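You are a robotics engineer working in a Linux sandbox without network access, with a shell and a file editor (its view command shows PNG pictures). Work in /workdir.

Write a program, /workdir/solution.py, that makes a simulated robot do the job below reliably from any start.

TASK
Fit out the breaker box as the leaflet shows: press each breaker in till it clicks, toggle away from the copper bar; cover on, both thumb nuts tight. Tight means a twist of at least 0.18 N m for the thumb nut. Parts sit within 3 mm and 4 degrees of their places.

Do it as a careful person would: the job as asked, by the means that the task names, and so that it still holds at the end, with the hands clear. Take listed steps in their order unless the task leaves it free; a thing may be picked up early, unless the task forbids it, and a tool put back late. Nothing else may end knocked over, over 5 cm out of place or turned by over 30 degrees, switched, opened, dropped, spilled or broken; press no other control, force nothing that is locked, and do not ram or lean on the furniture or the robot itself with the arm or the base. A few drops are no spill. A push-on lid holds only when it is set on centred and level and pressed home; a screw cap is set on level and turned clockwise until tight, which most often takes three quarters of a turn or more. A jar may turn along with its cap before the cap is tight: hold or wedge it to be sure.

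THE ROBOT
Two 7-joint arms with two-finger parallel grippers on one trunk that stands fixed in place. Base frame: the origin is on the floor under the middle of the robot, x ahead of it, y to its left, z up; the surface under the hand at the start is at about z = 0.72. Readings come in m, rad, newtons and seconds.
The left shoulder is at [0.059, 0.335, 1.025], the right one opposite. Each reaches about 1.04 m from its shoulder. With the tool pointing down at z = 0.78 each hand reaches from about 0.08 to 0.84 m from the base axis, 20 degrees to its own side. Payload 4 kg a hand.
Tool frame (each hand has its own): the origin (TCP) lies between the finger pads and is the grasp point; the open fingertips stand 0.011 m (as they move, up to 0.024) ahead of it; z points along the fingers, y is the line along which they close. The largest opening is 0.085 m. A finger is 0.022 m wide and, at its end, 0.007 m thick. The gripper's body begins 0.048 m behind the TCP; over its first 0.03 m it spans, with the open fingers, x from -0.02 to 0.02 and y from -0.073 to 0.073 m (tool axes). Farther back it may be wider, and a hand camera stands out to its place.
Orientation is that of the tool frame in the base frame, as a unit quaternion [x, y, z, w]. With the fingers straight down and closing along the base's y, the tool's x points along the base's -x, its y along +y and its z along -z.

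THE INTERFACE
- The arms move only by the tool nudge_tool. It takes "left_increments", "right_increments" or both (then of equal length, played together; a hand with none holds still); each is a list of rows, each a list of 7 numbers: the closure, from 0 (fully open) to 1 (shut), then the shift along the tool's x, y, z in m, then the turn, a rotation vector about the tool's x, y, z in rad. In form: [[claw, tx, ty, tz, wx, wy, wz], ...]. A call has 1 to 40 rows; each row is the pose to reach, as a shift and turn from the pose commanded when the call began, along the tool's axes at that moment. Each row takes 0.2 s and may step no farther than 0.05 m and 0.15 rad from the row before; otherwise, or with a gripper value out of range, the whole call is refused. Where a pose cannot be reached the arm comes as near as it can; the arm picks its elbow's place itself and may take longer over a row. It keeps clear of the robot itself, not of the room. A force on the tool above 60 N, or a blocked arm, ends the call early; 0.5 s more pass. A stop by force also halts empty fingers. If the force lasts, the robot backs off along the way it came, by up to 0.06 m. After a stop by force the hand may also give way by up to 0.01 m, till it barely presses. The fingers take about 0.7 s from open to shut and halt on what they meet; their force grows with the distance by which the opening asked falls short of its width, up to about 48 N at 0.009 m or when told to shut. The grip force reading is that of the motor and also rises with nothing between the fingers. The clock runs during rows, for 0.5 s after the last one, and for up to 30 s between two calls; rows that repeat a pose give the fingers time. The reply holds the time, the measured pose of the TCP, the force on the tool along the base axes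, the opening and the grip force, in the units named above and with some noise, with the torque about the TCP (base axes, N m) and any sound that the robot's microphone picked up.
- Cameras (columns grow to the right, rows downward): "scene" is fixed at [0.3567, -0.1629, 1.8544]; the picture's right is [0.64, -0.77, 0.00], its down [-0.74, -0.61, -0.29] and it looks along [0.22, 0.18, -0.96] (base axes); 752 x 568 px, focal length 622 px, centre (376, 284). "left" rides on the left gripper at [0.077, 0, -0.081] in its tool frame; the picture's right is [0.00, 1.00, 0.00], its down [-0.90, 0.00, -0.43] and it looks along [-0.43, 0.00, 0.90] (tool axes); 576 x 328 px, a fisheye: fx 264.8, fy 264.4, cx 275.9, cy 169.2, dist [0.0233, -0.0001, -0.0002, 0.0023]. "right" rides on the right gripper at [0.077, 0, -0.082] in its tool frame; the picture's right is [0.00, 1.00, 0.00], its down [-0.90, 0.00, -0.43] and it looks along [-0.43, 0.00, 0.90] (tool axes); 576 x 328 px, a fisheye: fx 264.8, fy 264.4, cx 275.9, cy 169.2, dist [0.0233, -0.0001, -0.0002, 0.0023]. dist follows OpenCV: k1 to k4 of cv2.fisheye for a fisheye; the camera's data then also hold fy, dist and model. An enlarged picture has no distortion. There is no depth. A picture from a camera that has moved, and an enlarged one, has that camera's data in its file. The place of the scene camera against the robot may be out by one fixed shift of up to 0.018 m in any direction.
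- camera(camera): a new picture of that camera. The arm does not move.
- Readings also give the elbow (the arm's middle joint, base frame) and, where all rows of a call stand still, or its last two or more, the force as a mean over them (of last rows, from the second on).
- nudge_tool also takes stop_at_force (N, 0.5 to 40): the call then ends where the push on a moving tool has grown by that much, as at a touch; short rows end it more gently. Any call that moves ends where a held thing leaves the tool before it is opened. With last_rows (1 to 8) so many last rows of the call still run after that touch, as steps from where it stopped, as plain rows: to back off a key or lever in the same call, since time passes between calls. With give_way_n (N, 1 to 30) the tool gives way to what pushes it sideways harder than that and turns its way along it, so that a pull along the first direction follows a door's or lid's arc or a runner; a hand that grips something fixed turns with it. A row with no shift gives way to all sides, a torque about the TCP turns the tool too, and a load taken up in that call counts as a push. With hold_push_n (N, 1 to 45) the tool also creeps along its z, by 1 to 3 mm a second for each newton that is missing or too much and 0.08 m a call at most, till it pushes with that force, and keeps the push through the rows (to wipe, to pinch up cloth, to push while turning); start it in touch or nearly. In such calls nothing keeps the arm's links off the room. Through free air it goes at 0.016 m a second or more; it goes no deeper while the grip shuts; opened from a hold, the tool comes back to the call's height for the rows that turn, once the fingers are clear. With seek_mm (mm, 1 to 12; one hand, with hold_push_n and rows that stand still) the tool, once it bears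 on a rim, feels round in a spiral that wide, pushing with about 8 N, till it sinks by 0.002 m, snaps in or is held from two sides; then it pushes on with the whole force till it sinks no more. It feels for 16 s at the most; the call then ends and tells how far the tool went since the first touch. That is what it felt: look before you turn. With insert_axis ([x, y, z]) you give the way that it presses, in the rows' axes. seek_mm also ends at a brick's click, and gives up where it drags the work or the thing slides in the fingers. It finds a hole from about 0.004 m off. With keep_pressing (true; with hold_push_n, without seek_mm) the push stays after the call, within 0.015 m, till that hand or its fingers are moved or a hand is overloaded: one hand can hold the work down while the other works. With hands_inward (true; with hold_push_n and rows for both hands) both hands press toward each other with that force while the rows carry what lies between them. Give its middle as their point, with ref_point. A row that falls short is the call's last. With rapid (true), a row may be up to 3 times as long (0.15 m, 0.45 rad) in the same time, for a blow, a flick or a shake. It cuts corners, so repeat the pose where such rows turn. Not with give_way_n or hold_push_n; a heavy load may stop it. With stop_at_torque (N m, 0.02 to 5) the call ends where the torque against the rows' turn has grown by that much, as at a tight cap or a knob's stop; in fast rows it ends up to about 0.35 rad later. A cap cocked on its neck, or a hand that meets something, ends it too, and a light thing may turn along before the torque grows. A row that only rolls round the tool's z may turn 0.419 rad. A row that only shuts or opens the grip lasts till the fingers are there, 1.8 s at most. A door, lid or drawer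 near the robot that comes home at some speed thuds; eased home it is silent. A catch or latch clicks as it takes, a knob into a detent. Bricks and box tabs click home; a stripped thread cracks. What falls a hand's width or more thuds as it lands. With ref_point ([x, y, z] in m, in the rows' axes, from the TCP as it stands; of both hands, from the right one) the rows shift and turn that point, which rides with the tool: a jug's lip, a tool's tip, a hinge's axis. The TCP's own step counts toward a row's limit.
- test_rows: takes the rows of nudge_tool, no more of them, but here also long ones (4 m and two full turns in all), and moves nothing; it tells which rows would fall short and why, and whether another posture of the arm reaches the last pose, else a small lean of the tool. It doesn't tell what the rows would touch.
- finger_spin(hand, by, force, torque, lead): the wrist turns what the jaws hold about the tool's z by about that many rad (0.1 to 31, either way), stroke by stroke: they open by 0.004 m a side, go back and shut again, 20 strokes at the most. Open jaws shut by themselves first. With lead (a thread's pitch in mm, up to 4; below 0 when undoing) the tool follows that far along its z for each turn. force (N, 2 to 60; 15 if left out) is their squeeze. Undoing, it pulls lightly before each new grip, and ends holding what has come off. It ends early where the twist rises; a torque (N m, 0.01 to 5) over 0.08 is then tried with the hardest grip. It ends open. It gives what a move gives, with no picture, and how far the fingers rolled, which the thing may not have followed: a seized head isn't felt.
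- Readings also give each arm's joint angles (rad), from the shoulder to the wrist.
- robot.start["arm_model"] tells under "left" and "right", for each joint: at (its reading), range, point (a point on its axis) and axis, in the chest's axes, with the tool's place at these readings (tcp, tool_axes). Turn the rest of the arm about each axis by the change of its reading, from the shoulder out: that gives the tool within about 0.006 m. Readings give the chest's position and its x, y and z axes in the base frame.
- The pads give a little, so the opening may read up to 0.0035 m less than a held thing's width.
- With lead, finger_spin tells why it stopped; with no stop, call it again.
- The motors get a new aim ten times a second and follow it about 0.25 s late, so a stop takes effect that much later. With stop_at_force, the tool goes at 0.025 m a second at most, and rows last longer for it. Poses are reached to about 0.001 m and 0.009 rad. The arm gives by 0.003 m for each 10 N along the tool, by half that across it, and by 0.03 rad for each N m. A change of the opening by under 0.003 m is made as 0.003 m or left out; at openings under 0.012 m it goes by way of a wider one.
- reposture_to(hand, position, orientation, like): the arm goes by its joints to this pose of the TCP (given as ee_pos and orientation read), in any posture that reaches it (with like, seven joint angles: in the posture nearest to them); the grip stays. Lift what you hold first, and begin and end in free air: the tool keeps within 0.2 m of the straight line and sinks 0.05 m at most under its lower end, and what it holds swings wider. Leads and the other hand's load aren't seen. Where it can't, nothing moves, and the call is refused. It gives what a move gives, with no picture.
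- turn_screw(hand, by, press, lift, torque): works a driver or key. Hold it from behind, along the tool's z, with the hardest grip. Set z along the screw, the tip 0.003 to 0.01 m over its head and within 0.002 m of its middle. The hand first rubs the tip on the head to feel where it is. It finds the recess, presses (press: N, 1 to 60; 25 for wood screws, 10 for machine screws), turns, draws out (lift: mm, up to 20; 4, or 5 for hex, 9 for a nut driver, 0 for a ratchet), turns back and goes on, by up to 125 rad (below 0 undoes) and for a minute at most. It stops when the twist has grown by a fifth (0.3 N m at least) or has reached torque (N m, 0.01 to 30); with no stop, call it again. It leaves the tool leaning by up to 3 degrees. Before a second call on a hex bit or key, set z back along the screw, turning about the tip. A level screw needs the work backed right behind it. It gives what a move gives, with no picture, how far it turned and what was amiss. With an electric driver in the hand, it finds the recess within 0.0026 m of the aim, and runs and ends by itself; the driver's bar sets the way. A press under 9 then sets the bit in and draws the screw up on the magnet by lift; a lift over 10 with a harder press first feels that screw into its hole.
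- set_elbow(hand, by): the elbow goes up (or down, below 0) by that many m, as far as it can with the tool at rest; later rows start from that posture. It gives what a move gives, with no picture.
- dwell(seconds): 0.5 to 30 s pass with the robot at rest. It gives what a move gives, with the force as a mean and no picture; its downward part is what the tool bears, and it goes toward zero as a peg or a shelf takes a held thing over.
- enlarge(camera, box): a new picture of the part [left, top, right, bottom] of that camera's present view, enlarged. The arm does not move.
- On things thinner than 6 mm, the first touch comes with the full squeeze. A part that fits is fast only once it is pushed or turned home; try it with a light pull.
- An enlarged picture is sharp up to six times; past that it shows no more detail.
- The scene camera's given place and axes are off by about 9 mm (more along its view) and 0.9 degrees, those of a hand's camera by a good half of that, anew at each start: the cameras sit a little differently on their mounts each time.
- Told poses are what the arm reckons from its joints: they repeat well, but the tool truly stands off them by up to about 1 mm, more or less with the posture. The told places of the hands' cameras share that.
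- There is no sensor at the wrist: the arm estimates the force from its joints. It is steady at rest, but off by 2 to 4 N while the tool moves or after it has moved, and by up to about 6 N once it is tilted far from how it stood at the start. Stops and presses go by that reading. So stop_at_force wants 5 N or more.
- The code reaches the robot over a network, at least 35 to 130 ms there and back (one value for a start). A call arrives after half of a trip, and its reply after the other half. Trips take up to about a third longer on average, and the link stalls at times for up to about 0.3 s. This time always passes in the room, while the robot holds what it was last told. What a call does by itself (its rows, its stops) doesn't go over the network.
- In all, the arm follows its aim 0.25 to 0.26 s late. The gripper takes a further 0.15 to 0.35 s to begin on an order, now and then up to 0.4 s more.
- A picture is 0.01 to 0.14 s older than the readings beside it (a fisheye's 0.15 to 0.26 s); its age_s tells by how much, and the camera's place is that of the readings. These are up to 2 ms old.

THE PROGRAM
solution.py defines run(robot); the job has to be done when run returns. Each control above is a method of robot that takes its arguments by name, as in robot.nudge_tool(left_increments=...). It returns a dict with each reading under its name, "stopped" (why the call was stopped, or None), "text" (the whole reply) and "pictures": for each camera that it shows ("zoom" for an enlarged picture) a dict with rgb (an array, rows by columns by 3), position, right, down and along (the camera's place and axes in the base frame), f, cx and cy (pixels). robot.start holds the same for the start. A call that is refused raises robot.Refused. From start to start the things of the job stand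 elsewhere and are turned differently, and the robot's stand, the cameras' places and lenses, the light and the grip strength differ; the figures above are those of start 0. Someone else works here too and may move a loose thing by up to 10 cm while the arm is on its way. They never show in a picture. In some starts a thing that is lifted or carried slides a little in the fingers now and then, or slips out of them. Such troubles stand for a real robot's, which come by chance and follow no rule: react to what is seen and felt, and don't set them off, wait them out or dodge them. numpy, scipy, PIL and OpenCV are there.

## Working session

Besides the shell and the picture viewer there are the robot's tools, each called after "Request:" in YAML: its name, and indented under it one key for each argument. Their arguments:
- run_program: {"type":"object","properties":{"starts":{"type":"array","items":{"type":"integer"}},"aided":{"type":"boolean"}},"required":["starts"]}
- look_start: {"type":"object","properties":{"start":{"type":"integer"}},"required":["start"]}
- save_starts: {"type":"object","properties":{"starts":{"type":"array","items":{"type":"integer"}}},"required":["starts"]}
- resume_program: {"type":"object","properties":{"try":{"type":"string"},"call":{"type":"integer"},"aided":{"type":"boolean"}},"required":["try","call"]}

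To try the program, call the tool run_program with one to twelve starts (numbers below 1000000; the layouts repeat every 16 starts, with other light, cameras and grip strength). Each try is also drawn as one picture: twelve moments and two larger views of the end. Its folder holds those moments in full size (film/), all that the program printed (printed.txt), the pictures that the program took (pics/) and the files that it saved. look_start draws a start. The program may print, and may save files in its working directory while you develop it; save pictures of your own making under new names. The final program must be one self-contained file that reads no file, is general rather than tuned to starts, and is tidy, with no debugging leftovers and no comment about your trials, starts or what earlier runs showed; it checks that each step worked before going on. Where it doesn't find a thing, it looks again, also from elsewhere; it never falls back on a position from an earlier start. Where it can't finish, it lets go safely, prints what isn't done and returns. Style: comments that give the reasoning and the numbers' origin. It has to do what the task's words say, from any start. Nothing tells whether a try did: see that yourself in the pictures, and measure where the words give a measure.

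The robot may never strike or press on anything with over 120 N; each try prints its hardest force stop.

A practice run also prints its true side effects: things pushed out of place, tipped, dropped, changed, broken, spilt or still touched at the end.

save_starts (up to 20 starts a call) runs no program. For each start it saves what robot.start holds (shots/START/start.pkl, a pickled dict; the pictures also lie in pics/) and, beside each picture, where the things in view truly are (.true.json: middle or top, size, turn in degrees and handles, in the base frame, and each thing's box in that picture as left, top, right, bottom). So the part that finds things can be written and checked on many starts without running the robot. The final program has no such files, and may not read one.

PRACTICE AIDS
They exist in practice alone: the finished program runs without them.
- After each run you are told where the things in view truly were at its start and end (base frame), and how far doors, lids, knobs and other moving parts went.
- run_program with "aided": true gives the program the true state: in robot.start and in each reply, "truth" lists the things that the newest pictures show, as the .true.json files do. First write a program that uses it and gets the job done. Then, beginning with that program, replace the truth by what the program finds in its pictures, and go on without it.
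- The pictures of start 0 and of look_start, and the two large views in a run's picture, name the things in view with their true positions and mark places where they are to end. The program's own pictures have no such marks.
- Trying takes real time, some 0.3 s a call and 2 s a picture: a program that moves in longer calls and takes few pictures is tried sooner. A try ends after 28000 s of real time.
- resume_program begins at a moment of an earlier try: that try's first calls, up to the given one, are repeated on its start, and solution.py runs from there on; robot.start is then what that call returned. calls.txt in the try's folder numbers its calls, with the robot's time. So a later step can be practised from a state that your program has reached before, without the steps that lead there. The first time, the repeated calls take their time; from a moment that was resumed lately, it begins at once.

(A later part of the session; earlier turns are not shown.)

Request:
run_program:
  starts: [0,1,2,3,4,5,6,7]
  aided: true

```text
start 0: the program ran to its end; ended at 42 s after 30 calls; force stops 0; side effects: none; picture: runs/008_start0/film.png
truly, at the start (base frame, m): breaker cover middle [0.595, -0.41, 0.753], turned -90.0 degrees; double breaker middle [0.626, 0.138, 0.757], turned -20.0 degrees; ground-fault breaker middle [0.463, 0.212, 0.741], turned -180.0 degrees; single breaker middle [0.745, 0.368, 0.744], turned 79.0 degrees; single breaker middle [0.477, 0.316, 0.744], turned -180.0 degrees; ground-fault breaker middle [0.771, 0.129, 0.744], turned 164.0 degrees; single breaker middle [0.628, 0.386, 0.741], turned 90.0 degrees; single breaker middle [0.821, 0.196, 0.74], turned 0.0 degrees; thumb nut middle [0.729, -0.378, 0.74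], turned -161.0 degrees; thumb nut middle [0.745, -0.248, 0.74], turned 116.0 degrees; breaker box middle [0.595, -0.07, 0.771], turned -90.0 degrees; breaker box kit board middle [0.64, -0.11, 0.73], turned -90.0 degrees
truly, at the end (base frame, m): breaker cover middle [0.595, -0.41, 0.753], turned -90.0 degrees; double breaker middle [0.626, 0.138, 0.757], turned -20.0 degrees; ground-fault breaker middle [0.463, 0.212, 0.741], turned -180.0 degrees; single breaker middle [0.745, 0.368, 0.744], turned 79.0 degrees; single breaker middle [0.477, 0.316, 0.744], turned -180.0 degrees; ground-fault breaker middle [0.771, 0.129, 0.744], turned 164.0 degrees; single breaker middle [0.628, 0.386, 0.741], turned 90.0 degrees; single breaker middle [0.821, 0.196, 0.74], turned 0.0 degrees; thumb nut middle [0.729, -0.378, 0.74], turned -161.0 degrees; thumb nut middle [0.745, -0.248, 0.74], turned 116.0 degrees; breaker box kit board middle [0.64, -0.11, 0.73], turned -90.0 degrees; breaker box middle [0.595, -0.07, 0.771], turned -90.0 degrees
 0.01  1.32  2.86] [-1.168, 0.387, -1.183, 1.621, 0.365, 1.382, 2.482] None
left [ 0.535 -0.07   0.97 ] 0.1 [0.11] err [ 0.5 -0.3  0.6 -2.1  1.9  6. ] [ 0.57  0.85 -0.33  0.84  0.25  1.48  2.22] [0.496, 0.887, -0.576, 0.833, 0.436, 1.518, 2.136] None
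left [ 0.565 -0.05   0.97 ] 1.57 [0.12] err [ 0.   0.6 -0.1  4.2 -1.4  2. ] [ 0.54  0.88 -0.31  0.77  0.24  1.52  0.82] [0.548, 0.874, -0.286, 0.775, 0.222, 1.511, 0.827] None
left [ 0.57 -0.05  0.99] 1.57 [0.07] err [-0.1  0.   0.3  1.3 -4.2  2.1] [ 0.43  0.81 -0.38  0.87  0.16  1.4   0.87] [0.447, 0.81, -0.349, 0.864, 0.14, 1.405, 0.878] None
left [0.6  0.12 0.99] 1.57 [0.02] err [ 0.3  0.1  0.1  1.3 -4.2  2.1] [ 0.12  0.69 -0.36  1.11  0.09  1.32  1.16] [0.112, 0.688, -0.377, 1.105, 0.105, 1.326, 1.15] None
left [0.6  0.29 0.99] 1.57 [0.02] err [ 0.4 -0.   0.1  1.3 -4.2  2.1] [-0.17  0.62 -0.28  1.22  0.01  1.32  1.5 ] [-0.216, 0.627, -0.386, 1.216, 0.08, 1.319, 1.456] None
left [0.6  0.46 0.99] 1.57 [0.05] err [ 0.3 -0.6 -0.4  1.3 -4.2  2.1] [-0.41  0.68 -0.19  1.09 -0.03  1.42  1.83] [-0.49, 0.696, -0.367, 1.087, 0.089, 1.422, 1.759] None
left [0.62 0.23 0.93] 0.3 [0.19] err [-0.2 -0.8  0.   2.   0.3  0.9] [ 0.04  0.72 -0.26  1.2   0.18  1.24  2.54] [-0.113, 0.784, -0.595, 1.192, 0.424, 1.285, 2.382] None
left [0.42 0.45 1.05] 0.6 [inf] err [-0.4 -0.   0.   1.2 -3.8  7.1] [-0.37  0.18 -0.05  1.64  0.01  1.32  2.86] [-0.815, 0.229, -0.613, 1.632, 0.134, 1.321, 2.731] None
right [ 0.535 -0.07   0.97 ] -0.1 [0.03] err [-0.4  0.4  0.6  0.3  6.  -2. ] [ 0.3   0.64 -0.37  1.24  0.23  1.3   2.38] [0.035, 0.812, -0.997, 1.225, 0.658, 1.436, 2.087] None
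right [ 0.565 -0.11   0.97 ] -1.57 [0.02] err [ 0.2 -0.2 -0.1  2.8  0.  -2. ] [ 0.23  0.66 -0.34  1.2   0.21  1.31  1.01] [0.08, 0.726, -0.667, 1.192, 0.431, 1.365, 0.864] None
right [ 0.6  -0.12  0.99] -1.57 [0.02] err [-0.6  0.4  0.1 -1.3  1.5 -2.1] [ 0.12  0.69 -0.36  1.11  0.09  1.32  1.16] [-0.04, 0.757, -0.724, 1.1, 0.349, 1.358, 0.998] None
right [ 0.6  -0.29  0.99] -1.57 [0.02] err [ 0.   0.1 -0.2 -1.3  1.5 -2.1] [-0.17  0.61 -0.28  1.22  0.01  1.32  1.5 ] [-0.386, 0.703, -0.742, 1.208, 0.312, 1.349, 1.292] None
right [ 0.6  -0.46  0.99] -1.57 [0.05] err [-0.5  0.2  0.3  0.1  2.9 -2. ] [-0.41  0.68 -0.19  1.09 -0.03  1.42  1.84] [-0.649, 0.773, -0.744, 1.079, 0.344, 1.457, 1.597] None
right [ 0.555 -0.41   0.97 ] -0.3 [inf] err [ 0.4  0.1 -0.2  0.   0.   1. ] [-0.27  0.52 -0.17  1.41  0.09  1.21  2.93] [-0.705, 0.73, -1.025, 1.395, 0.621, 1.36, 2.508] None

start 1: the program ran to its end; ended at 35 s after 30 calls; force stops 0; side effects: none; picture: runs/008_start1/film.png
truly, at the start (base frame, m): breaker cover middle [0.595, -0.26, 0.753], turned -90.0 degrees; double breaker middle [0.829, 0.3, 0.751], turned -5.0 degrees; ground-fault breaker middle [0.541, 0.533, 0.742], turned 90.0 degrees; single breaker middle [0.741, 0.49, 0.744], turned 162.0 degrees; single breaker middle [0.744, 0.289, 0.744], turned 122.0 degrees; ground-fault breaker middle [0.684, 0.404, 0.744], turned 92.0 degrees; single breaker middle [0.648, 0.327, 0.744], turned 128.0 degrees; single breaker middle [0.459, 0.257, 0.74], turned -180.0 degrees; thumb nut middle [0.734, -0.071, 0.74], turned -94.0 degrees; thumb nut middle [0.765, -0.21, 0.74], turned 83.0 degrees; breaker box middle [0.595, 0.08, 0.771], turned -90.0 degrees; breaker box kit board middle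 [0.64, 0.04, 0.73], turned -90.0 degrees
truly, at the end (base frame, m): breaker cover middle [0.595, -0.26, 0.753], turned -90.0 degrees; double breaker middle [0.829, 0.3, 0.751], turned -5.0 degrees; ground-fault breaker middle [0.541, 0.533, 0.742], turned 90.0 degrees; single breaker middle [0.741, 0.49, 0.744], turned 162.0 degrees; single breaker middle [0.744, 0.289, 0.744], turned 122.0 degrees; ground-fault breaker middle [0.684, 0.404, 0.744], turned 92.0 degrees; single breaker middle [0.648, 0.327, 0.744], turned 128.0 degrees; single breaker middle [0.459, 0.257, 0.74], turned -180.0 degrees; thumb nut middle [0.734, -0.071, 0.74], turned -94.0 degrees; thumb nut middle [0.765, -0.21, 0.74], turned 83.0 degrees; breaker box kit board middle [0.64, 0.04, 0.73], turned -90.0 degrees; breaker box middle [0.595, 0.08, 0.771], turned -90.0 degrees
, 1.312, 2.934] None
left [0.535 0.08  0.97 ] 0.1 [0.02] err [ 0.2 -0.5  0.2  2.1 -1.9  6. ] [ 0.28  0.63 -0.37  1.26  0.23  1.29  2.39] [1.105, 0.944, 1.449, 1.307, -0.937, 1.627, -3.054] None
left [0.565 0.1   0.97 ] 1.57 [0.02] err [ 1.650e+01  2.680e+01  5.000e-01  4.600e+00 -4.600e+00  1.291e+03] [ 0.25  0.67 -0.34  1.19  0.22  1.32  1.  ] [1.054, 1.281, 2.002, 1.304, -1.377, 2.046, -3.06] None
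left [0.57 0.1  0.99] 1.57 [0.01] err [  12.8   32.1   22.9  -93.2 -131.9 1280.8] [ 0.14  0.63 -0.39  1.21  0.1   1.27  1.1 ] [1.054, 1.281, 2.0, 1.306, -1.375, 2.044, -3.067] None
left [0.6  0.27 0.99] 1.57 [0.02] err [ 177.5   62.2   47.7  -85.  -127.6 1273.1] [-0.14  0.62 -0.3   1.22  0.02  1.31  1.46] [1.052, 1.278, 2.0, 1.321, -1.375, 2.042, -3.06] None
left [0.6  0.44 0.99] 1.57 [0.05] err [ 324.8   59.6   69.2  -77.2 -120.7 1208.6] [-0.38  0.66 -0.2   1.12 -0.02  1.4   1.8 ] [1.025, 1.269, 1.993, 1.349, -1.356, 2.039, -3.065] None
left [0.6  0.61 0.99] 1.57 [0.36] err [327.   41.   63.7 -52.4 -80.5 814.6] [-0.6   0.86 -0.16  0.73 -0.01  1.63  2.06] [0.712, 1.229, 1.97, 1.421, -1.29, 2.051, -3.061] None
left [0.62 0.38 0.93] 0.3 [0.8] err [ 0.3  0.5  0.2  2.3 -1.7 -3. ] [-0.19  0.7  -0.19  1.23  0.13  1.22  2.84] [0.499, 1.161, 1.649, 1.272, -1.199, 1.758, -2.62] None
left [0.42 0.45 1.05] 0.6 [inf] err [ 0.6  0.3  0.6  2.5 -1.3 -1.1] [-0.37  0.18 -0.05  1.64  0.01  1.32  2.86] [0.621, 0.848, 1.951, 1.679, -0.794, 1.778, -2.454] None
right [0.535 0.08  0.97 ] -0.1 [0.12] err [ 1.  -0.4 -0.1  2.1  1.9  0. ] [ 0.6   0.87 -0.33  0.8   0.25  1.51  2.21] [0.716, 0.843, 0.014, 0.81, -0.01, 1.492, 2.335] None
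right [0.565 0.04  0.97 ] -1.57 [0.1] err [-0.3 -0.7 -0.1  1.4  1.4 -2. ] [ 0.52  0.86 -0.32  0.81  0.24  1.5   0.83] [0.738, 0.84, 0.297, 0.829, -0.223, 1.497, 1.054] None
right [0.6  0.03 0.99] -1.57 [0.09] err [ 0.5  0.1 -0.   1.5 -1.3 -1.9] [ 0.4   0.86 -0.36  0.77  0.15  1.46  0.93] [0.621, 0.834, 0.272, 0.784, -0.337, 1.482, 1.15] None
right [ 0.6  -0.14  0.99] -1.57 [0.02] err [ 0.6 -0.4 -0.4  0.1 -2.7 -2. ] [ 0.08  0.67 -0.36  1.13  0.08  1.32  1.19] [0.401, 0.644, 0.276, 1.148, -0.318, 1.351, 1.461] None
right [ 0.6  -0.31  0.99] -1.57 [0.02] err [ 0.4 -0.4 -0.1 -1.3 -1.3 -2.1] [-0.2   0.62 -0.27  1.22  0.01  1.33  1.54] [0.113, 0.599, 0.297, 1.234, -0.319, 1.36, 1.782] None
right [ 0.555 -0.26   0.97 ] -0.3 [0.28] err [-0.   0.5  0.1  1.4 -4.3 -0.9] [-0.03  0.53 -0.28  1.41  0.15  1.22  2.58] [0.164, 0.51, 0.037, 1.426, -0.016, 1.203, 2.716] None

start 2: the program ran to its end; ended at 43 s after 30 calls; force stops 0; side effects: none; picture: runs/008_start2/film.png
truly, at the start (base frame, m): breaker cover middle [0.645, -0.41, 0.753], turned -90.0 degrees; double breaker middle [0.749, 0.408, 0.751], turned 90.0 degrees; ground-fault breaker middle [0.591, 0.388, 0.741], turned 90.0 degrees; single breaker middle [0.619, 0.245, 0.744], turned 168.0 degrees; single breaker middle [0.525, 0.262, 0.744], turned -180.0 degrees; ground-fault breaker middle [0.681, 0.285, 0.744], turned 3.0 degrees; single breaker middle [0.764, 0.286, 0.744], turned 18.0 degrees; single breaker middle [0.77, 0.124, 0.744], turned 86.0 degrees; thumb nut middle [0.816, -0.266, 0.74], turned 176.0 degrees; thumb nut middle [0.762, -0.331, 0.74], turned 179.0 degrees; breaker box middle [0.645, -0.07, 0.771], turned -90.0 degrees; breaker box kit board middle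 [0.69, -0.11, 0.73], turned -90.0 degrees
truly, at the end (base frame, m): breaker cover middle [0.645, -0.41, 0.753], turned -90.0 degrees; double breaker middle [0.749, 0.408, 0.751], turned 90.0 degrees; ground-fault breaker middle [0.591, 0.388, 0.741], turned 90.0 degrees; single breaker middle [0.619, 0.245, 0.744], turned 168.0 degrees; single breaker middle [0.525, 0.262, 0.744], turned -180.0 degrees; ground-fault breaker middle [0.681, 0.285, 0.744], turned 3.0 degrees; single breaker middle [0.764, 0.286, 0.744], turned 18.0 degrees; single breaker middle [0.77, 0.124, 0.744], turned 86.0 degrees; thumb nut middle [0.816, -0.266, 0.74], turned 176.0 degrees; thumb nut middle [0.762, -0.331, 0.74], turned 179.0 degrees; breaker box kit board middle [0.69, -0.11, 0.73], turned -90.0 degrees; breaker box middle [0.645, -0.07, 0.771], turned -90.0 degrees
0.01  1.32  2.86] [-1.105, 0.328, -1.042, 1.625, 0.286, 1.353, 2.569] None
left [ 0.585 -0.07   0.97 ] 0.1 [0.54] err [-0.1 -0.3  0.  -0.1  2.  -0. ] [ 0.58  0.98 -0.27  0.55  0.22  1.63  2.32] [0.571, 0.99, -0.332, 0.541, 0.274, 1.635, 2.304] None
left [ 0.615 -0.05   0.97 ] 1.57 [0.99] err [-0.1  0.1  0.6 -5.7  0.   2. ] [ 0.55  1.04 -0.24  0.42  0.21  1.7   0.92] [0.574, 1.042, -0.131, 0.403, 0.112, 1.703, 0.948] None
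left [ 0.57 -0.05  0.99] 1.57 [0.07] err [ 0.2  0.7 -0.3  1.4 -1.4  0.7] [ 0.43  0.81 -0.38  0.87  0.16  1.4   0.87] [0.497, 0.792, -0.209, 0.873, 0.03, 1.398, 0.929] None
left [0.6  0.12 0.99] 1.57 [0.02] err [ 0.9  0.1 -0.5  1.4 -1.4  0.7] [ 0.12  0.69 -0.36  1.11  0.09  1.32  1.16] [0.195, 0.665, -0.202, 1.112, -0.014, 1.321, 1.223] None
left [0.6  0.29 0.99] 1.57 [0.02] err [ 0.2 -0.2 -0.2  1.4 -1.4  0.7] [-0.17  0.61 -0.28  1.22  0.01  1.32  1.5 ] [-0.126, 0.606, -0.209, 1.222, -0.03, 1.316, 1.532] None
left [0.6  0.46 0.99] 1.57 [0.05] err [-0.  -0.4  0.2  1.4 -4.3  0.7] [-0.41  0.68 -0.19  1.09 -0.03  1.42  1.84] [-0.412, 0.675, -0.195, 1.094, -0.021, 1.417, 1.833] None
left [0.62 0.23 0.93] 0.3 [0.19] err [-0.5 -0.4  0.2 -3.7 -2.6  0.9] [ 0.04  0.72 -0.26  1.2   0.18  1.24  2.54] [-0.035, 0.75, -0.424, 1.196, 0.304, 1.257, 2.463] None
left [0.42 0.45 1.05] 0.6 [inf] err [-0.2 -0.3 -0.3  1.9  0.6  1.4] [-0.37  0.18 -0.05  1.64  0.01  1.32  2.86] [-0.641, 0.202, -0.386, 1.635, 0.077, 1.319, 2.786] None
right [ 0.585 -0.07   0.97 ] -0.1 [0.04] err [ 0.4 -0.3  0.9  0.   0.   2. ] [ 0.31  0.75 -0.32  1.04  0.22  1.39  2.45] [0.103, 0.866, -0.88, 1.031, 0.628, 1.487, 2.211] None
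right [ 0.615 -0.11   0.97 ] -1.57 [0.04] err [-0.3 -0.5  0.1  4.2 -1.4 -0.6] [ 0.25  0.77 -0.3   0.98  0.21  1.41  1.08] [0.14, 0.82, -0.578, 0.97, 0.414, 1.454, 0.962] None
right [ 0.6  -0.12  0.99] -1.57 [0.02] err [-0.2 -0.1 -0.3 -4.1 -1.3 -2.4] [ 0.12  0.69 -0.36  1.11  0.09  1.32  1.16] [-0.012, 0.738, -0.66, 1.103, 0.305, 1.346, 1.023] None
right [ 0.6  -0.29  0.99] -1.57 [0.02] err [ 0.1 -0.2 -0.4 -4.1 -1.3 -2.4] [-0.17  0.61 -0.28  1.22  0.01  1.32  1.5 ] [-0.37, 0.691, -0.705, 1.215, 0.29, 1.339, 1.307] None
right [ 0.6  -0.46  0.99] -1.57 [0.05] err [-0.2 -0.1 -0.2 -4.1 -1.3 -2.4] [-0.41  0.68 -0.19  1.09 -0.03  1.42  1.84] [-0.628, 0.752, -0.682, 1.087, 0.3, 1.442, 1.623] None
right [ 0.605 -0.41   0.97 ] -0.3 [inf] err [ 0.1 -0.9 -0.2  0.   0.   1. ] [-0.24  0.64 -0.17  1.21  0.11  1.3   2.91] [-0.574, 0.798, -0.918, 1.192, 0.613, 1.424, 2.571] None

start 3: the program ran to its end; ended at 40 s after 30 calls; force stops 0; side effects: none; picture: runs/008_start3/film.png
truly, at the start (base frame, m): breaker cover middle [0.595, -0.31, 0.753], turned -90.0 degrees; double breaker middle [0.759, 0.465, 0.757], turned 125.0 degrees; ground-fault breaker middle [0.632, 0.477, 0.743], turned 90.0 degrees; single breaker middle [0.525, 0.24, 0.744], turned -39.0 degrees; single breaker middle [0.698, 0.289, 0.744], turned -141.0 degrees; ground-fault breaker middle [0.66, 0.228, 0.744], turned -89.0 degrees; single breaker middle [0.551, 0.369, 0.744], turned -58.0 degrees; single breaker middle [0.658, 0.386, 0.744], turned -88.0 degrees; thumb nut middle [0.758, -0.385, 0.74], turned 0.0 degrees; thumb nut middle [0.816, -0.351, 0.733], turned -86.0 degrees; breaker box middle [0.595, 0.03, 0.771], turned -90.0 degrees; breaker box kit board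 middle [0.64, -0.01, 0.73], turned -90.0 degrees
truly, at the end (base frame, m): breaker cover middle [0.595, -0.31, 0.753], turned -90.0 degrees; double breaker middle [0.759, 0.465, 0.757], turned 125.0 degrees; ground-fault breaker middle [0.632, 0.477, 0.743], turned 90.0 degrees; single breaker middle [0.525, 0.24, 0.744], turned -39.0 degrees; single breaker middle [0.698, 0.289, 0.744], turned -141.0 degrees; ground-fault breaker middle [0.66, 0.228, 0.744], turned -89.0 degrees; single breaker middle [0.551, 0.369, 0.744], turned -58.0 degrees; single breaker middle [0.658, 0.386, 0.744], turned -88.0 degrees; thumb nut middle [0.758, -0.385, 0.74], turned 0.0 degrees; thumb nut middle [0.816, -0.351, 0.733], turned -86.0 degrees; breaker box kit board middle [0.64, -0.01, 0.73], turned -90.0 degrees; breaker box middle [0.595, 0.03, 0.771], turned -90.0 degrees
5  1.64  0.01  1.32  2.86] [-0.831, 0.23, -0.632, 1.634, 0.138, 1.319, 2.716] None
left [0.535 0.03  0.97 ] 0.1 [0.04] err [-0.5 -0.1  0.  -2.2  3.9  2. ] [ 0.37  0.69 -0.37  1.15  0.24  1.34  2.32] [0.145, 0.841, -0.956, 1.134, 0.656, 1.466, 2.059] None
left [0.565 0.05  0.97 ] 1.57 [0.04] err [ 0.3 -0.  -0.5  0.   2.8  2. ] [ 0.34  0.73 -0.34  1.08  0.23  1.37  0.92] [0.222, 0.778, -0.628, 1.072, 0.431, 1.41, 0.799] None
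left [0.57 0.05 0.99] 1.57 [0.02] err [ 0.   0.2 -0.1 -2.9  0.1  1.8] [ 0.23  0.68 -0.4   1.12  0.12  1.3   1.01] [0.103, 0.745, -0.7, 1.11, 0.339, 1.337, 0.871] None
left [0.6  0.22 0.99] 1.57 [0.01] err [ 0.2 -0.1  0.  -2.9  0.1  1.8] [-0.06  0.63 -0.32  1.2   0.04  1.31  1.36] [-0.248, 0.717, -0.742, 1.185, 0.326, 1.347, 1.161] None
left [0.6  0.39 0.99] 1.57 [0.03] err [-0.1  0.  -0.1 -2.9  0.1  1.8] [-0.31  0.63 -0.23  1.17 -0.02  1.37  1.71] [-0.559, 0.738, -0.761, 1.155, 0.337, 1.408, 1.463] None
left [0.6  0.56 0.99] 1.57 [0.14] err [-0.2  0.5 -0.1 -2.9  0.1  1.8] [-0.54  0.78 -0.16  0.89 -0.02  1.54  1.99] [-0.731, 0.866, -0.714, 0.873, 0.375, 1.581, 1.782] None
left [0.62 0.33 0.93] 0.3 [0.59] err [ 0.2 -0.   0.   1.7  2.3  0.9] [-0.11  0.7  -0.21  1.24  0.14  1.22  2.74] [-0.429, 0.864, -0.923, 1.225, 0.667, 1.358, 2.396] None
left [0.42 0.45 1.05] 0.6 [inf] err [ 0.6 -0.2  0.5 -2.5  1.3 -1.1] [-0.37  0.18 -0.05  1.64  0.01  1.32  2.86] [-1.145, 0.372, -1.143, 1.621, 0.346, 1.375, 2.499] None
right [0.535 0.03  0.97 ] -0.1 [0.07] err [-0.2  0.2 -0.6 -0.2 -4.  -2. ] [ 0.49  0.78 -0.36  0.98  0.25  1.42  2.25] [0.372, 0.838, -0.688, 0.977, 0.497, 1.468, 2.114] None
right [ 0.565 -0.01   0.97 ] -1.57 [0.06] err [ 0.1 -0.1  0.2  1.4 -4.2 -2. ] [ 0.42  0.78 -0.34  0.97  0.24  1.42  0.87] [0.408, 0.787, -0.368, 0.969, 0.262, 1.428, 0.859] None
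right [ 0.6  -0.02  0.99] -1.57 [0.05] err [-0.3  0.3 -0.1 -0.3  2.9  3.6] [ 0.3   0.79 -0.37  0.92  0.13  1.39  0.99] [0.281, 0.794, -0.428, 0.915, 0.176, 1.398, 0.97] None
right [ 0.6  -0.19  0.99] -1.57 [0.01] err [ 0.4 -0.5 -0.  -0.1  2.9  0.8] [-0.01  0.64 -0.34  1.18  0.06  1.31  1.29] [-0.065, 0.658, -0.457, 1.18, 0.133, 1.311, 1.239] None
right [ 0.6  -0.36  0.99] -1.57 [0.03] err [ 0.1 -0.1  0.3 -0.3  2.9  3.6] [-0.27  0.62 -0.24  1.2  -0.01  1.35  1.65] [-0.391, 0.658, -0.482, 1.19, 0.138, 1.353, 1.539] None
right [ 0.555 -0.31   0.97 ] -0.3 [0.51] err [-0.1 -0.2 -0.5 -2.   0.3  1. ] [-0.11  0.52 -0.24  1.43  0.13  1.21  2.7 ] [-0.401, 0.618, -0.754, 1.421, 0.426, 1.269, 2.454] None

start 4: the program ran to its end; ended at 35 s after 30 calls; force stops 0; side effects: none; picture: runs/008_start4/film.png
truly, at the start (base frame, m): breaker cover middle [0.595, -0.31, 0.753], turned -90.0 degrees; double breaker middle [0.488, 0.417, 0.757], turned -130.0 degrees; ground-fault breaker middle [0.787, 0.283, 0.744], turned 65.0 degrees; single breaker middle [0.662, 0.338, 0.744], turned 108.0 degrees; single breaker middle [0.466, 0.191, 0.742], turned -180.0 degrees; ground-fault breaker middle [0.452, 0.288, 0.739], turned 180.0 degrees; single breaker middle [0.615, 0.427, 0.744], turned -168.0 degrees; single breaker middle [0.779, 0.365, 0.744], turned -7.0 degrees; thumb nut middle [0.754, 0.085, 0.74], turned 48.0 degrees; thumb nut middle [0.715, -0.259, 0.74], turned 124.0 degrees; breaker box middle [0.595, 0.03, 0.771], turned -90.0 degrees; breaker box kit board middle [0.64, -0.01, 0.73], turned -90.0 degrees; breaker box leaflet middle [0.902, -0.01, 0.853], turned -90.0 degrees
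truly, at the end (base frame, m): breaker cover middle [0.595, -0.31, 0.753], turned -90.0 degrees; double breaker middle [0.488, 0.417, 0.757], turned -130.0 degrees; ground-fault breaker middle [0.787, 0.283, 0.744], turned 65.0 degrees; single breaker middle [0.662, 0.338, 0.744], turned 108.0 degrees; single breaker middle [0.466, 0.191, 0.742], turned -180.0 degrees; ground-fault breaker middle [0.452, 0.288, 0.739], turned 180.0 degrees; single breaker middle [0.615, 0.427, 0.744], turned -168.0 degrees; single breaker middle [0.779, 0.365, 0.744], turned -7.0 degrees; thumb nut middle [0.754, 0.085, 0.74], turned 48.0 degrees; thumb nut middle [0.715, -0.259, 0.74], turned 124.0 degrees; breaker box kit board middle [0.64, -0.01, 0.73], turned -90.0 degrees; breaker box middle [0.595, 0.03, 0.771], turned -90.0 degrees
ne
left [0.535 0.03  0.97 ] 0.1 [0.04] err [0.8 0.2 0.7 0.  0.  4. ] [ 0.38  0.69 -0.37  1.15  0.24  1.34  2.32] [1.117, 1.22, 1.873, 1.197, -1.333, 1.965, -3.056] None
left [0.565 0.05  0.97 ] 1.57 [0.04] err [ 1.8500e+01  2.9700e+01  1.0000e+00  3.1000e+00 -0.0000e+00  1.4499e+03] [ 0.34  0.73 -0.34  1.08  0.23  1.37  0.92] [1.094, 1.283, 1.986, 1.201, -1.431, 2.051, -3.06] None
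left [0.57 0.05 0.99] 1.57 [0.02] err [  14.4   35.4   23.5 -105.6 -122.7 1447.2] [ 0.23  0.68 -0.4   1.12  0.12  1.3   1.01] [1.096, 1.283, 1.986, 1.206, -1.429, 2.051, -3.056] None
left [0.6  0.22 0.99] 1.57 [0.01] err [ 179.7   65.2   48.5 -104.6 -123.3 1433.3] [-0.06  0.63 -0.32  1.2   0.04  1.31  1.35] [1.094, 1.283, 1.984, 1.213, -1.426, 2.049, -3.061] None
left [0.6  0.39 0.99] 1.57 [0.03] err [ 337.3   64.    72.   -91.2 -120.  1397.9] [-0.31  0.63 -0.23  1.17 -0.02  1.37  1.7 ] [1.089, 1.279, 1.986, 1.244, -1.415, 2.042, -3.058] None
left [0.6  0.56 0.99] 1.57 [0.14] err [355.2  46.4  69.1 -64.3 -85.8 994.1] [-0.54  0.78 -0.16  0.89 -0.02  1.54  1.99] [0.862, 1.237, 1.974, 1.4, -1.314, 2.047, -3.06] None
left [0.62 0.33 0.93] 0.3 [0.59] err [ 0.7 -0.5  0.5  1.7  2.3  0.9] [-0.11  0.7  -0.21  1.24  0.14  1.22  2.74] [0.592, 1.176, 1.676, 1.279, -1.216, 1.778, -2.695] None
left [0.42 0.45 1.05] 0.6 [inf] err [ 0.5 -0.2  0.2  3.2  3.1  1.4] [-0.37  0.18 -0.05  1.64  0.01  1.32  2.86] [0.623, 0.838, 1.937, 1.674, -0.785, 1.773, -2.464] None
right [0.535 0.03  0.97 ] -0.1 [0.07] err [ 0.2  0.3  0.6 -2.1 -1.9 -2. ] [ 0.49  0.78 -0.36  0.98  0.25  1.42  2.25] [0.408, 0.815, -0.576, 0.983, 0.41, 1.442, 2.161] None
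right [ 0.565 -0.01   0.97 ] -1.57 [0.06] err [ 0.3  0.4  0.1  4.2  1.4 -2. ] [ 0.42  0.78 -0.34  0.97  0.24  1.42  0.87] [0.449, 0.775, -0.26, 0.969, 0.18, 1.419, 0.909] None
right [ 0.6  -0.02  0.99] -1.57 [0.05] err [-0.1  0.3  0.6  4.3 -1.3 -1.7] [ 0.3   0.79 -0.37  0.92  0.13  1.39  0.99] [0.325, 0.784, -0.316, 0.911, 0.094, 1.398, 1.016] None
right [ 0.6  -0.19  0.99] -1.57 [0.01] err [ 0.4 -0.3 -0.2 -2.7  0.1 -2.2] [-0.01  0.64 -0.34  1.18  0.06  1.31  1.29] [-0.009, 0.641, -0.344, 1.183, 0.059, 1.306, 1.292] None
right [ 0.6  -0.36  0.99] -1.57 [0.03] err [ 0.1  0.3 -0.1 -2.7  0.1 -2.2] [-0.27  0.62 -0.24  1.2  -0.01  1.35  1.65] [-0.321, 0.634, -0.339, 1.194, 0.049, 1.346, 1.606] None
right [ 0.555 -0.31   0.97 ] -0.3 [0.51] err [ 0.3  0.1  0.2 -0.6 -4.   1. ] [-0.11  0.52 -0.24  1.43  0.13  1.21  2.7 ] [-0.311, 0.572, -0.583, 1.428, 0.323, 1.234, 2.536] None

start 5: the program ran to its end; ended at 44 s after 30 calls; force stops 0; side effects: none; picture: runs/008_start5/film.png
truly, at the start (base frame, m): breaker cover middle [0.595, -0.36, 0.753], turned -90.0 degrees; double breaker middle [0.724, 0.409, 0.757], turned 85.0 degrees; ground-fault breaker middle [0.519, 0.287, 0.744], turned 85.0 degrees; single breaker middle [0.461, 0.167, 0.74], turned 180.0 degrees; single breaker middle [0.618, 0.421, 0.744], turned 86.0 degrees; ground-fault breaker middle [0.785, 0.208, 0.744], turned -3.0 degrees; single breaker middle [0.501, 0.364, 0.744], turned 9.0 degrees; single breaker middle [0.686, 0.198, 0.744], turned 49.0 degrees; thumb nut middle [0.719, -0.158, 0.74], turned -60.0 degrees; thumb nut middle [0.796, -0.38, 0.74], turned 65.0 degrees; breaker box middle [0.595, -0.02, 0.771], turned -90.0 degrees; breaker box kit board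 middle [0.64, -0.06, 0.73], turned -90.0 degrees
truly, at the end (base frame, m): breaker cover middle [0.595, -0.36, 0.753], turned -90.0 degrees; double breaker middle [0.724, 0.409, 0.757], turned 85.0 degrees; ground-fault breaker middle [0.519, 0.287, 0.744], turned 85.0 degrees; single breaker middle [0.461, 0.167, 0.74], turned 180.0 degrees; single breaker middle [0.618, 0.421, 0.744], turned 86.0 degrees; ground-fault breaker middle [0.785, 0.208, 0.744], turned -3.0 degrees; single breaker middle [0.501, 0.364, 0.744], turned 9.0 degrees; single breaker middle [0.686, 0.198, 0.744], turned 49.0 degrees; thumb nut middle [0.719, -0.158, 0.74], turned -60.0 degrees; thumb nut middle [0.796, -0.38, 0.74], turned 65.0 degrees; breaker box kit board middle [0.64, -0.06, 0.73], turned -90.0 degrees; breaker box middle [0.595, -0.02, 0.771], turned -90.0 degrees
1.65  0.01  1.32  2.86] [-0.483, 0.192, -0.19, 1.639, 0.037, 1.318, 2.829] None
left [ 0.535 -0.02   0.97 ] 0.1 [0.06] err [ 0.1 -0.8 -0.4  1.8  4.1 -2. ] [ 0.47  0.76 -0.36  1.02  0.25  1.4   2.26] [0.284, 0.883, -0.894, 0.998, 0.646, 1.508, 2.039] None
left [0.565 0.    0.97 ] 1.57 [0.07] err [-0.1  0.1 -0.4  1.4  4.2 -3.6] [ 0.44  0.79 -0.33  0.95  0.24  1.43  0.86] [0.34, 0.836, -0.597, 0.942, 0.431, 1.466, 0.756] None
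left [0.57 0.   0.99] 1.57 [0.04] err [ 0.7  0.7 -0.6  0.1  2.9 -0.8] [ 0.33  0.74 -0.39  1.01  0.14  1.34  0.93] [0.225, 0.791, -0.667, 1.005, 0.347, 1.37, 0.81] None
left [0.6  0.17 0.99] 1.57 [0.01] err [ 0.4 -0.  -0.   0.1  2.9 -0.8] [ 0.03  0.65 -0.35  1.16  0.07  1.31  1.25] [-0.14, 0.724, -0.717, 1.157, 0.323, 1.34, 1.08] None
left [0.6  0.34 0.99] 1.57 [0.03] err [ 0.5 -0.2  0.5  0.1  2.9 -0.8] [-0.24  0.62 -0.25  1.21 -0.    1.34  1.61] [-0.464, 0.705, -0.724, 1.197, 0.3, 1.365, 1.388] None
left [0.6  0.51 0.99] 1.57 [0.07] err [ 0.4 -0.1  0.4  0.1  2.9 -0.8] [-0.48  0.72 -0.17  1.01 -0.03  1.47  1.92] [-0.693, 0.81, -0.714, 0.993, 0.344, 1.506, 1.691] None
left [0.62 0.28 0.93] 0.3 [0.39] err [-0.1 -0.7 -0.6 -2.  -0.3  0.9] [-0.04  0.71 -0.24  1.23  0.16  1.22  2.64] [-0.328, 0.864, -0.909, 1.211, 0.661, 1.361, 2.313] None
left [0.42 0.45 1.05] 0.6 [inf] err [-0.5 -0.6 -0.7 -0.   0.  -3. ] [-0.37  0.18 -0.05  1.64  0.01  1.32  2.86] [-1.143, 0.368, -1.134, 1.618, 0.339, 1.374, 2.508] None
right [ 0.535 -0.02   0.97 ] -0.1 [0.04] err [ 0.4  0.2  0.3 -2.1 -1.9  0. ] [ 0.39  0.7  -0.37  1.13  0.24  1.35  2.3 ] [0.375, 0.709, -0.412, 1.131, 0.271, 1.351, 2.285] None
right [ 0.565 -0.06   0.97 ] -1.57 [0.04] err [ 0.1 -0.3 -0.3 -1.4 -4.2  0.8] [ 0.32  0.71 -0.34  1.1   0.23  1.36  0.93] [0.45, 0.689, -0.084, 1.112, 0.058, 1.346, 1.042] None
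right [ 0.6  -0.07  0.99] -1.57 [0.03] err [ 0.4 -0.1 -0.1 -1.5  4.3  0.7] [ 0.21  0.73 -0.37  1.03  0.11  1.35  1.07] [0.309, 0.703, -0.141, 1.035, -0.049, 1.344, 1.166] None
right [ 0.6  -0.24  0.99] -1.57 [0.01] err [ 0.  -0.3  0.  -1.5  1.5  0.7] [-0.09  0.62 -0.31  1.21  0.03  1.31  1.4 ] [0.009, 0.602, -0.127, 1.218, -0.08, 1.307, 1.478] None
right [ 0.6  -0.41  0.99] -1.57 [0.04] err [-0.1 -0.1 -0.3 -1.5  1.5  0.7] [-0.34  0.64 -0.21  1.16 -0.02  1.38  1.74] [-0.295, 0.635, -0.12, 1.159, -0.079, 1.381, 1.784] None
right [ 0.555 -0.36   0.97 ] -0.3 [0.75] err [ 0.1  0.3 -0.3 -0.   0.  -0.9] [-0.19  0.51 -0.2   1.43  0.11  1.2   2.81] [-0.291, 0.536, -0.375, 1.428, 0.201, 1.216, 2.738] None

start 6: the program ran to its end; ended at 42 s after 30 calls; force stops 0; side effects: none; picture: runs/008_start6/film.png
truly, at the start (base frame, m): breaker cover middle [0.595, -0.41, 0.753], turned -90.0 degrees; double breaker middle [0.461, 0.335, 0.754], turned -180.0 degrees; ground-fault breaker middle [0.587, 0.39, 0.74], turned 90.0 degrees; single breaker middle [0.461, 0.171, 0.741], turned -180.0 degrees; single breaker middle [0.714, 0.121, 0.744], turned 40.0 degrees; ground-fault breaker middle [0.722, 0.038, 0.744], turned -23.0 degrees; single breaker middle [0.706, 0.392, 0.74], turned 90.0 degrees; single breaker middle [0.793, 0.169, 0.744], turned -13.0 degrees; thumb nut middle [0.765, -0.476, 0.74], turned 45.0 degrees; thumb nut middle [0.724, -0.219, 0.74], turned 41.0 degrees; breaker box middle [0.595, -0.07, 0.771], turned -90.0 degrees; breaker box kit board middle [0.64, -0.11, 0.73], turned -90.0 degrees; breaker box leaflet middle [0.902, -0.11, 0.853], turned -90.0 degrees
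truly, at the end (base frame, m): breaker cover middle [0.595, -0.41, 0.753], turned -90.0 degrees; double breaker middle [0.461, 0.335, 0.754], turned -180.0 degrees; ground-fault breaker middle [0.587, 0.39, 0.74], turned 90.0 degrees; single breaker middle [0.461, 0.171, 0.741], turned -180.0 degrees; single breaker middle [0.714, 0.121, 0.744], turned 40.0 degrees; ground-fault breaker middle [0.722, 0.038, 0.744], turned -23.0 degrees; single breaker middle [0.706, 0.392, 0.74], turned 90.0 degrees; single breaker middle [0.793, 0.169, 0.744], turned -13.0 degrees; thumb nut middle [0.765, -0.476, 0.74], turned 45.0 degrees; thumb nut middle [0.724, -0.219, 0.74], turned 41.0 degrees; breaker box kit board middle [0.64, -0.11, 0.73], turned -90.0 degrees; breaker box middle [0.595, -0.07, 0.771], turned -90.0 degrees
.01  1.32  2.86] [-0.885, 0.241, -0.703, 1.632, 0.159, 1.323, 2.698] None
left [ 0.535 -0.07   0.97 ] 0.1 [0.11] err [ 0.   0.  -0.1 -2.  -0.1 -0. ] [ 0.57  0.85 -0.33  0.84  0.25  1.48  2.22] [0.532, 0.866, -0.459, 0.836, 0.346, 1.499, 2.171] None
left [ 0.565 -0.05   0.97 ] 1.57 [0.12] err [ 0.4  0.2  0.  -1.4  1.4 -3.6] [ 0.54  0.88 -0.31  0.77  0.24  1.52  0.82] [0.583, 0.869, -0.175, 0.77, 0.131, 1.513, 0.864] None
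left [ 0.57 -0.05  0.99] 1.57 [0.07] err [-0.1  0.1  0.1  0.2 -5.7 -2.2] [ 0.43  0.81 -0.38  0.87  0.16  1.4   0.87] [0.489, 0.798, -0.234, 0.867, 0.052, 1.401, 0.916] None
left [0.6  0.12 0.99] 1.57 [0.02] err [-0.3 -0.1 -0.5  2.9  0.1 -0.6] [ 0.12  0.69 -0.36  1.11  0.09  1.33  1.16] [0.162, 0.672, -0.264, 1.112, 0.024, 1.319, 1.199] None
left [0.6  0.29 0.99] 1.57 [0.02] err [-0.1 -0.2  0.1  2.9  0.1 -0.6] [-0.17  0.62 -0.28  1.22  0.01  1.32  1.5 ] [-0.143, 0.609, -0.239, 1.222, -0.014, 1.314, 1.522] None
left [0.6  0.46 0.99] 1.57 [0.05] err [-0.1  0.1  0.4  2.9  0.1 -0.6] [-0.41  0.68 -0.19  1.09 -0.03  1.42  1.83] [-0.428, 0.677, -0.223, 1.094, -0.005, 1.417, 1.82] None
left [0.62 0.23 0.93] 0.3 [0.19] err [-0.  -0.2  0.2 -4.6  3.4  0.9] [ 0.04  0.72 -0.26  1.2   0.18  1.24  2.54] [-0.058, 0.761, -0.473, 1.189, 0.335, 1.271, 2.44] None
left [0.42 0.45 1.05] 0.6 [inf] err [ 0.1 -0.5  0.   0.6 -1.9  5.2] [-0.37  0.18 -0.05  1.64  0.01  1.32  2.86] [-0.654, 0.204, -0.408, 1.635, 0.084, 1.318, 2.78] None
right [ 0.535 -0.07   0.97 ] -0.1 [0.03] err [ 0.3 -0.   0.4 -4.   0.2  2. ] [ 0.3   0.64 -0.37  1.24  0.23  1.3   2.38] [0.119, 0.724, -0.754, 1.239, 0.48, 1.354, 2.199] None
right [ 0.565 -0.11   0.97 ] -1.57 [0.02] err [-0.1 -0.1  0.   1.4  4.2 -4.9] [ 0.23  0.66 -0.34  1.2   0.21  1.31  1.01] [0.201, 0.668, -0.398, 1.203, 0.246, 1.318, 0.993] None
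right [ 0.6  -0.12  0.99] -1.57 [0.02] err [-0.2  0.1  0.4  0.1 -5.6 -2. ] [ 0.12  0.69 -0.36  1.11  0.09  1.32  1.16] [0.08, 0.7, -0.449, 1.101, 0.155, 1.333, 1.117] None
right [ 0.6  -0.29  0.99] -1.57 [0.02] err [-0.2 -0.   0.1  0.1  0.1 -2. ] [-0.17  0.61 -0.28  1.22  0.01  1.32  1.5 ] [-0.257, 0.641, -0.459, 1.215, 0.124, 1.323, 1.424] None
right [ 0.6  -0.46  0.99] -1.57 [0.05] err [-0.3 -0.5 -0.5  1.5 -1.3 -1.9] [-0.41  0.68 -0.19  1.09 -0.03  1.42  1.83] [-0.525, 0.705, -0.44, 1.089, 0.134, 1.426, 1.731] None
right [ 0.555 -0.41   0.97 ] -0.3 [inf] err [-0.1  0.3 -0.4 -4.6 -3.4 -0.9] [-0.27  0.53 -0.17  1.41  0.09  1.21  2.93] [-0.59, 0.627, -0.745, 1.401, 0.428, 1.274, 2.662] None

start 7: the program ran to its end; ended at 33 s after 30 calls; force stops 0; side effects: none; picture: runs/008_start7/film.png
truly, at the start (base frame, m): breaker cover middle [0.645, -0.31, 0.753], turned -90.0 degrees; double breaker middle [0.734, 0.469, 0.757], turned 97.0 degrees; ground-fault breaker middle [0.682, 0.29, 0.744], turned 4.0 degrees; single breaker middle [0.784, 0.13, 0.744], turned -158.0 degrees; single breaker middle [0.613, 0.476, 0.743], turned 90.0 degrees; ground-fault breaker middle [0.759, 0.377, 0.744], turned -127.0 degrees; single breaker middle [0.556, 0.398, 0.744], turned -117.0 degrees; single breaker middle [0.853, 0.348, 0.744], turned -18.0 degrees; thumb nut middle [0.781, -0.392, 0.74], turned 101.0 degrees; thumb nut middle [0.767, -0.339, 0.74], turned 90.0 degrees; breaker box middle [0.645, 0.03, 0.771], turned -90.0 degrees; breaker box kit board middle [0.69, -0.01, 0.73], turned -90.0 degrees
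truly, at the end (base frame, m): breaker cover middle [0.645, -0.31, 0.753], turned -90.0 degrees; double breaker middle [0.734, 0.469, 0.757], turned 97.0 degrees; ground-fault breaker middle [0.682, 0.29, 0.744], turned 4.0 degrees; single breaker middle [0.784, 0.13, 0.744], turned -158.0 degrees; single breaker middle [0.613, 0.476, 0.743], turned 90.0 degrees; ground-fault breaker middle [0.759, 0.377, 0.744], turned -127.0 degrees; single breaker middle [0.556, 0.398, 0.744], turned -117.0 degrees; single breaker middle [0.853, 0.348, 0.744], turned -18.0 degrees; thumb nut middle [0.781, -0.392, 0.74], turned 101.0 degrees; thumb nut middle [0.767, -0.339, 0.74], turned 90.0 degrees; breaker box kit board middle [0.69, -0.01, 0.73], turned -90.0 degrees; breaker box middle [0.645, 0.03, 0.771], turned -90.0 degrees
 [0.585 0.03  0.97 ] 0.1 [0.06] err [ 1.1 23.3 -1.   2.3 -5.9  8. ] [ 0.39  0.8  -0.32  0.94  0.23  1.44  2.4 ] [0.963, 1.278, 1.967, 1.058, -1.494, 2.047, -3.063] None
left [0.615 0.05  0.97 ] 1.57 [0.08] err [-3.300e+00  3.340e+01 -1.400e+00  6.200e+00 -3.100e+00  1.478e+03] [ 0.36  0.84 -0.29  0.84  0.22  1.48  1.  ] [0.963, 1.278, 1.967, 1.058, -1.492, 2.047, -3.063] None
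left [0.57 0.05 0.99] 1.57 [0.02] err [  -6.8  -11.    17.7 -104.6 -124.7 1475.5] [ 0.23  0.68 -0.4   1.12  0.12  1.3   1.01] [0.965, 1.278, 1.967, 1.063, -1.491, 2.047, -3.058] None
left [0.6  0.22 0.99] 1.57 [0.01] err [ 158.9   18.9   42.8 -103.9 -125.1 1465.5] [-0.06  0.63 -0.32  1.2   0.04  1.31  1.35] [0.965, 1.278, 1.967, 1.07, -1.487, 2.047, -3.06] None
left [0.6  0.39 0.99] 1.57 [0.03] err [ 316.5   19.9   67.1  -97.8 -120.5 1425.6] [-0.31  0.63 -0.23  1.17 -0.02  1.37  1.71] [0.962, 1.276, 1.965, 1.103, -1.475, 2.046, -3.063] None
left [0.6  0.56 0.99] 1.57 [0.14] err [ 382.2   17.1   73.8  -73.1  -91.8 1132.3] [-0.54  0.78 -0.16  0.89 -0.02  1.54  1.99] [0.838, 1.25, 1.953, 1.255, -1.389, 2.051, -3.063] None
left [0.62 0.33 0.93] 0.3 [0.59] err [-0.8  0.1  0.   2.6 -3.7  0.9] [-0.11  0.7  -0.21  1.24  0.14  1.22  2.74] [0.593, 1.147, 1.63, 1.281, -1.18, 1.738, -2.705] None
left [0.42 0.45 1.05] 0.6 [inf] err [-0.3  0.1  0.5  0.6 -1.9 -3. ] [-0.37  0.18 -0.05  1.64  0.01  1.32  2.86] [0.611, 0.867, 1.969, 1.676, -0.808, 1.799, -2.438] None
right [0.585 0.03  0.97 ] -0.1 [0.14] err [ 0.1 -0.4  0.2  3.9 -2.2  2. ] [ 0.5   0.89 -0.3   0.74  0.23  1.53  2.34] [0.393, 0.953, -0.691, 0.731, 0.55, 1.585, 2.204] None
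right [ 0.615 -0.01   0.97 ] -1.57 [0.17] err [-0.7  0.1 -0.5 -4.2  1.4  3.6] [ 0.43  0.91 -0.28  0.71  0.22  1.55  0.96] [0.387, 0.918, -0.426, 0.712, 0.335, 1.553, 0.908] None
right [ 0.6  -0.02  0.99] -1.57 [0.05] err [ 0.2  0.3 -0.6  1.3 -1.3  0.9] [ 0.3   0.79 -0.37  0.92  0.13  1.39  0.99] [0.239, 0.817, -0.546, 0.906, 0.271, 1.414, 0.922] None
right [ 0.6  -0.19  0.99] -1.57 [0.01] err [ 0.2  0.3 -0.5 -0.1  0.1  0.8] [-0.01  0.64 -0.34  1.18  0.06  1.31  1.29] [-0.12, 0.684, -0.579, 1.171, 0.218, 1.325, 1.182] None
right [ 0.6  -0.36  0.99] -1.57 [0.03] err [-0.2  0.4 -0.  -0.1  0.1  0.8] [-0.27  0.62 -0.24  1.2  -0.01  1.35  1.65] [-0.435, 0.677, -0.578, 1.187, 0.202, 1.361, 1.496] None
right [ 0.605 -0.31   0.97 ] -0.3 [0.52] err [-0.  -0.1 -0.4  0.3  2.   3.3] [-0.09  0.63 -0.23  1.23  0.14  1.29  2.71] [-0.365, 0.756, -0.822, 1.215, 0.536, 1.388, 2.429] None
```

```bash
cd /workdir; ls runs; cat runs/*_start2/printed.txt
```

```text
002_start0
003_start15
004_start15
005_start12
006_start14
007_start14
008_start0
008_start1
008_start2
008_start3
008_start4
008_start5
008_start6
008_start7
right [ 0.42 -0.45  1.05] -0.6 [inf] err [ 0.4 -0.4 -0.1 -3.8  1.2 -5.2] [-0.37  0.18 -0.05  1.65  0.01  1.32  2.86] [-1.105, 0.328, -1.042, 1.625, 0.286, 1.353, 2.569] None
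left [ 0.585 -0.07   0.97 ] 0.1 [0.54] err [-0.1 -0.3  0.  -0.1  2.  -0. ] [ 0.58  0.98 -0.27  0.55  0.22  1.63  2.32] [0.571, 0.99, -0.332, 0.541, 0.274, 1.635, 2.304] None
left [ 0.615 -0.05   0.97 ] 1.57 [0.99] err [-0.1  0.1  0.6 -5.7  0.   2. ] [ 0.55  1.04 -0.24  0.42  0.21  1.7   0.92] [0.574, 1.042, -0.131, 0.403, 0.112, 1.703, 0.948] None
left [ 0.57 -0.05  0.99] 1.57 [0.07] err [ 0.2  0.7 -0.3  1.4 -1.4  0.7] [ 0.43  0.81 -0.38  0.87  0.16  1.4   0.87] [0.497, 0.792, -0.209, 0.873, 0.03, 1.398, 0.929] None
left [0.6  0.12 0.99] 1.57 [0.02] err [ 0.9  0.1 -0.5  1.4 -1.4  0.7] [ 0.12  0.69 -0.36  1.11  0.09  1.32  1.16] [0.195, 0.665, -0.202, 1.112, -0.014, 1.321, 1.223] None
left [0.6  0.29 0.99] 1.57 [0.02] err [ 0.2 -0.2 -0.2  1.4 -1.4  0.7] [-0.17  0.61 -0.28  1.22  0.01  1.32  1.5 ] [-0.126, 0.606, -0.209, 1.222, -0.03, 1.316, 1.532] None
left [0.6  0.46 0.99] 1.57 [0.05] err [-0.  -0.4  0.2  1.4 -4.3  0.7] [-0.41  0.68 -0.19  1.09 -0.03  1.42  1.84] [-0.412, 0.675, -0.195, 1.094, -0.021, 1.417, 1.833] None
left [0.62 0.23 0.93] 0.3 [0.19] err [-0.5 -0.4  0.2 -3.7 -2.6  0.9] [ 0.04  0.72 -0.26  1.2   0.18  1.24  2.54] [-0.035, 0.75, -0.424, 1.196, 0.304, 1.257, 2.463] None
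left [0.42 0.45 1.05] 0.6 [inf] err [-0.2 -0.3 -0.3  1.9  0.6  1.4] [-0.37  0.18 -0.05  1.64  0.01  1.32  2.86] [-0.641, 0.202, -0.386, 1.635, 0.077, 1.319, 2.786] None
right [ 0.585 -0.07   0.97 ] -0.1 [0.04] err [ 0.4 -0.3  0.9  0.   0.   2. ] [ 0.31  0.75 -0.32  1.04  0.22  1.39  2.45] [0.103, 0.866, -0.88, 1.031, 0.628, 1.487, 2.211] None
right [ 0.615 -0.11   0.97 ] -1.57 [0.04] err [-0.3 -0.5  0.1  4.2 -1.4 -0.6] [ 0.25  0.77 -0.3   0.98  0.21  1.41  1.08] [0.14, 0.82, -0.578, 0.97, 0.414, 1.454, 0.962] None
right [ 0.6  -0.12  0.99] -1.57 [0.02] err [-0.2 -0.1 -0.3 -4.1 -1.3 -2.4] [ 0.12  0.69 -0.36  1.11  0.09  1.32  1.16] [-0.012, 0.738, -0.66, 1.103, 0.305, 1.346, 1.023] None
right [ 0.6  -0.29  0.99] -1.57 [0.02] err [ 0.1 -0.2 -0.4 -4.1 -1.3 -2.4] [-0.17  0.61 -0.28  1.22  0.01  1.32  1.5 ] [-0.37, 0.691, -0.705, 1.215, 0.29, 1.339, 1.307] None
right [ 0.6  -0.46  0.99] -1.57 [0.05] err [-0.2 -0.1 -0.2 -4.1 -1.3 -2.4] [-0.41  0.68 -0.19  1.09 -0.03  1.42  1.84] [-0.628, 0.752, -0.682, 1.087, 0.3, 1.442, 1.623] None
right [ 0.605 -0.41   0.97 ] -0.3 [inf] err [ 0.1 -0.9 -0.2  0.   0.   1. ] [-0.24  0.64 -0.17  1.21  0.11  1.3   2.91] [-0.574, 0.798, -0.918, 1.192, 0.613, 1.424, 2.571] None
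```

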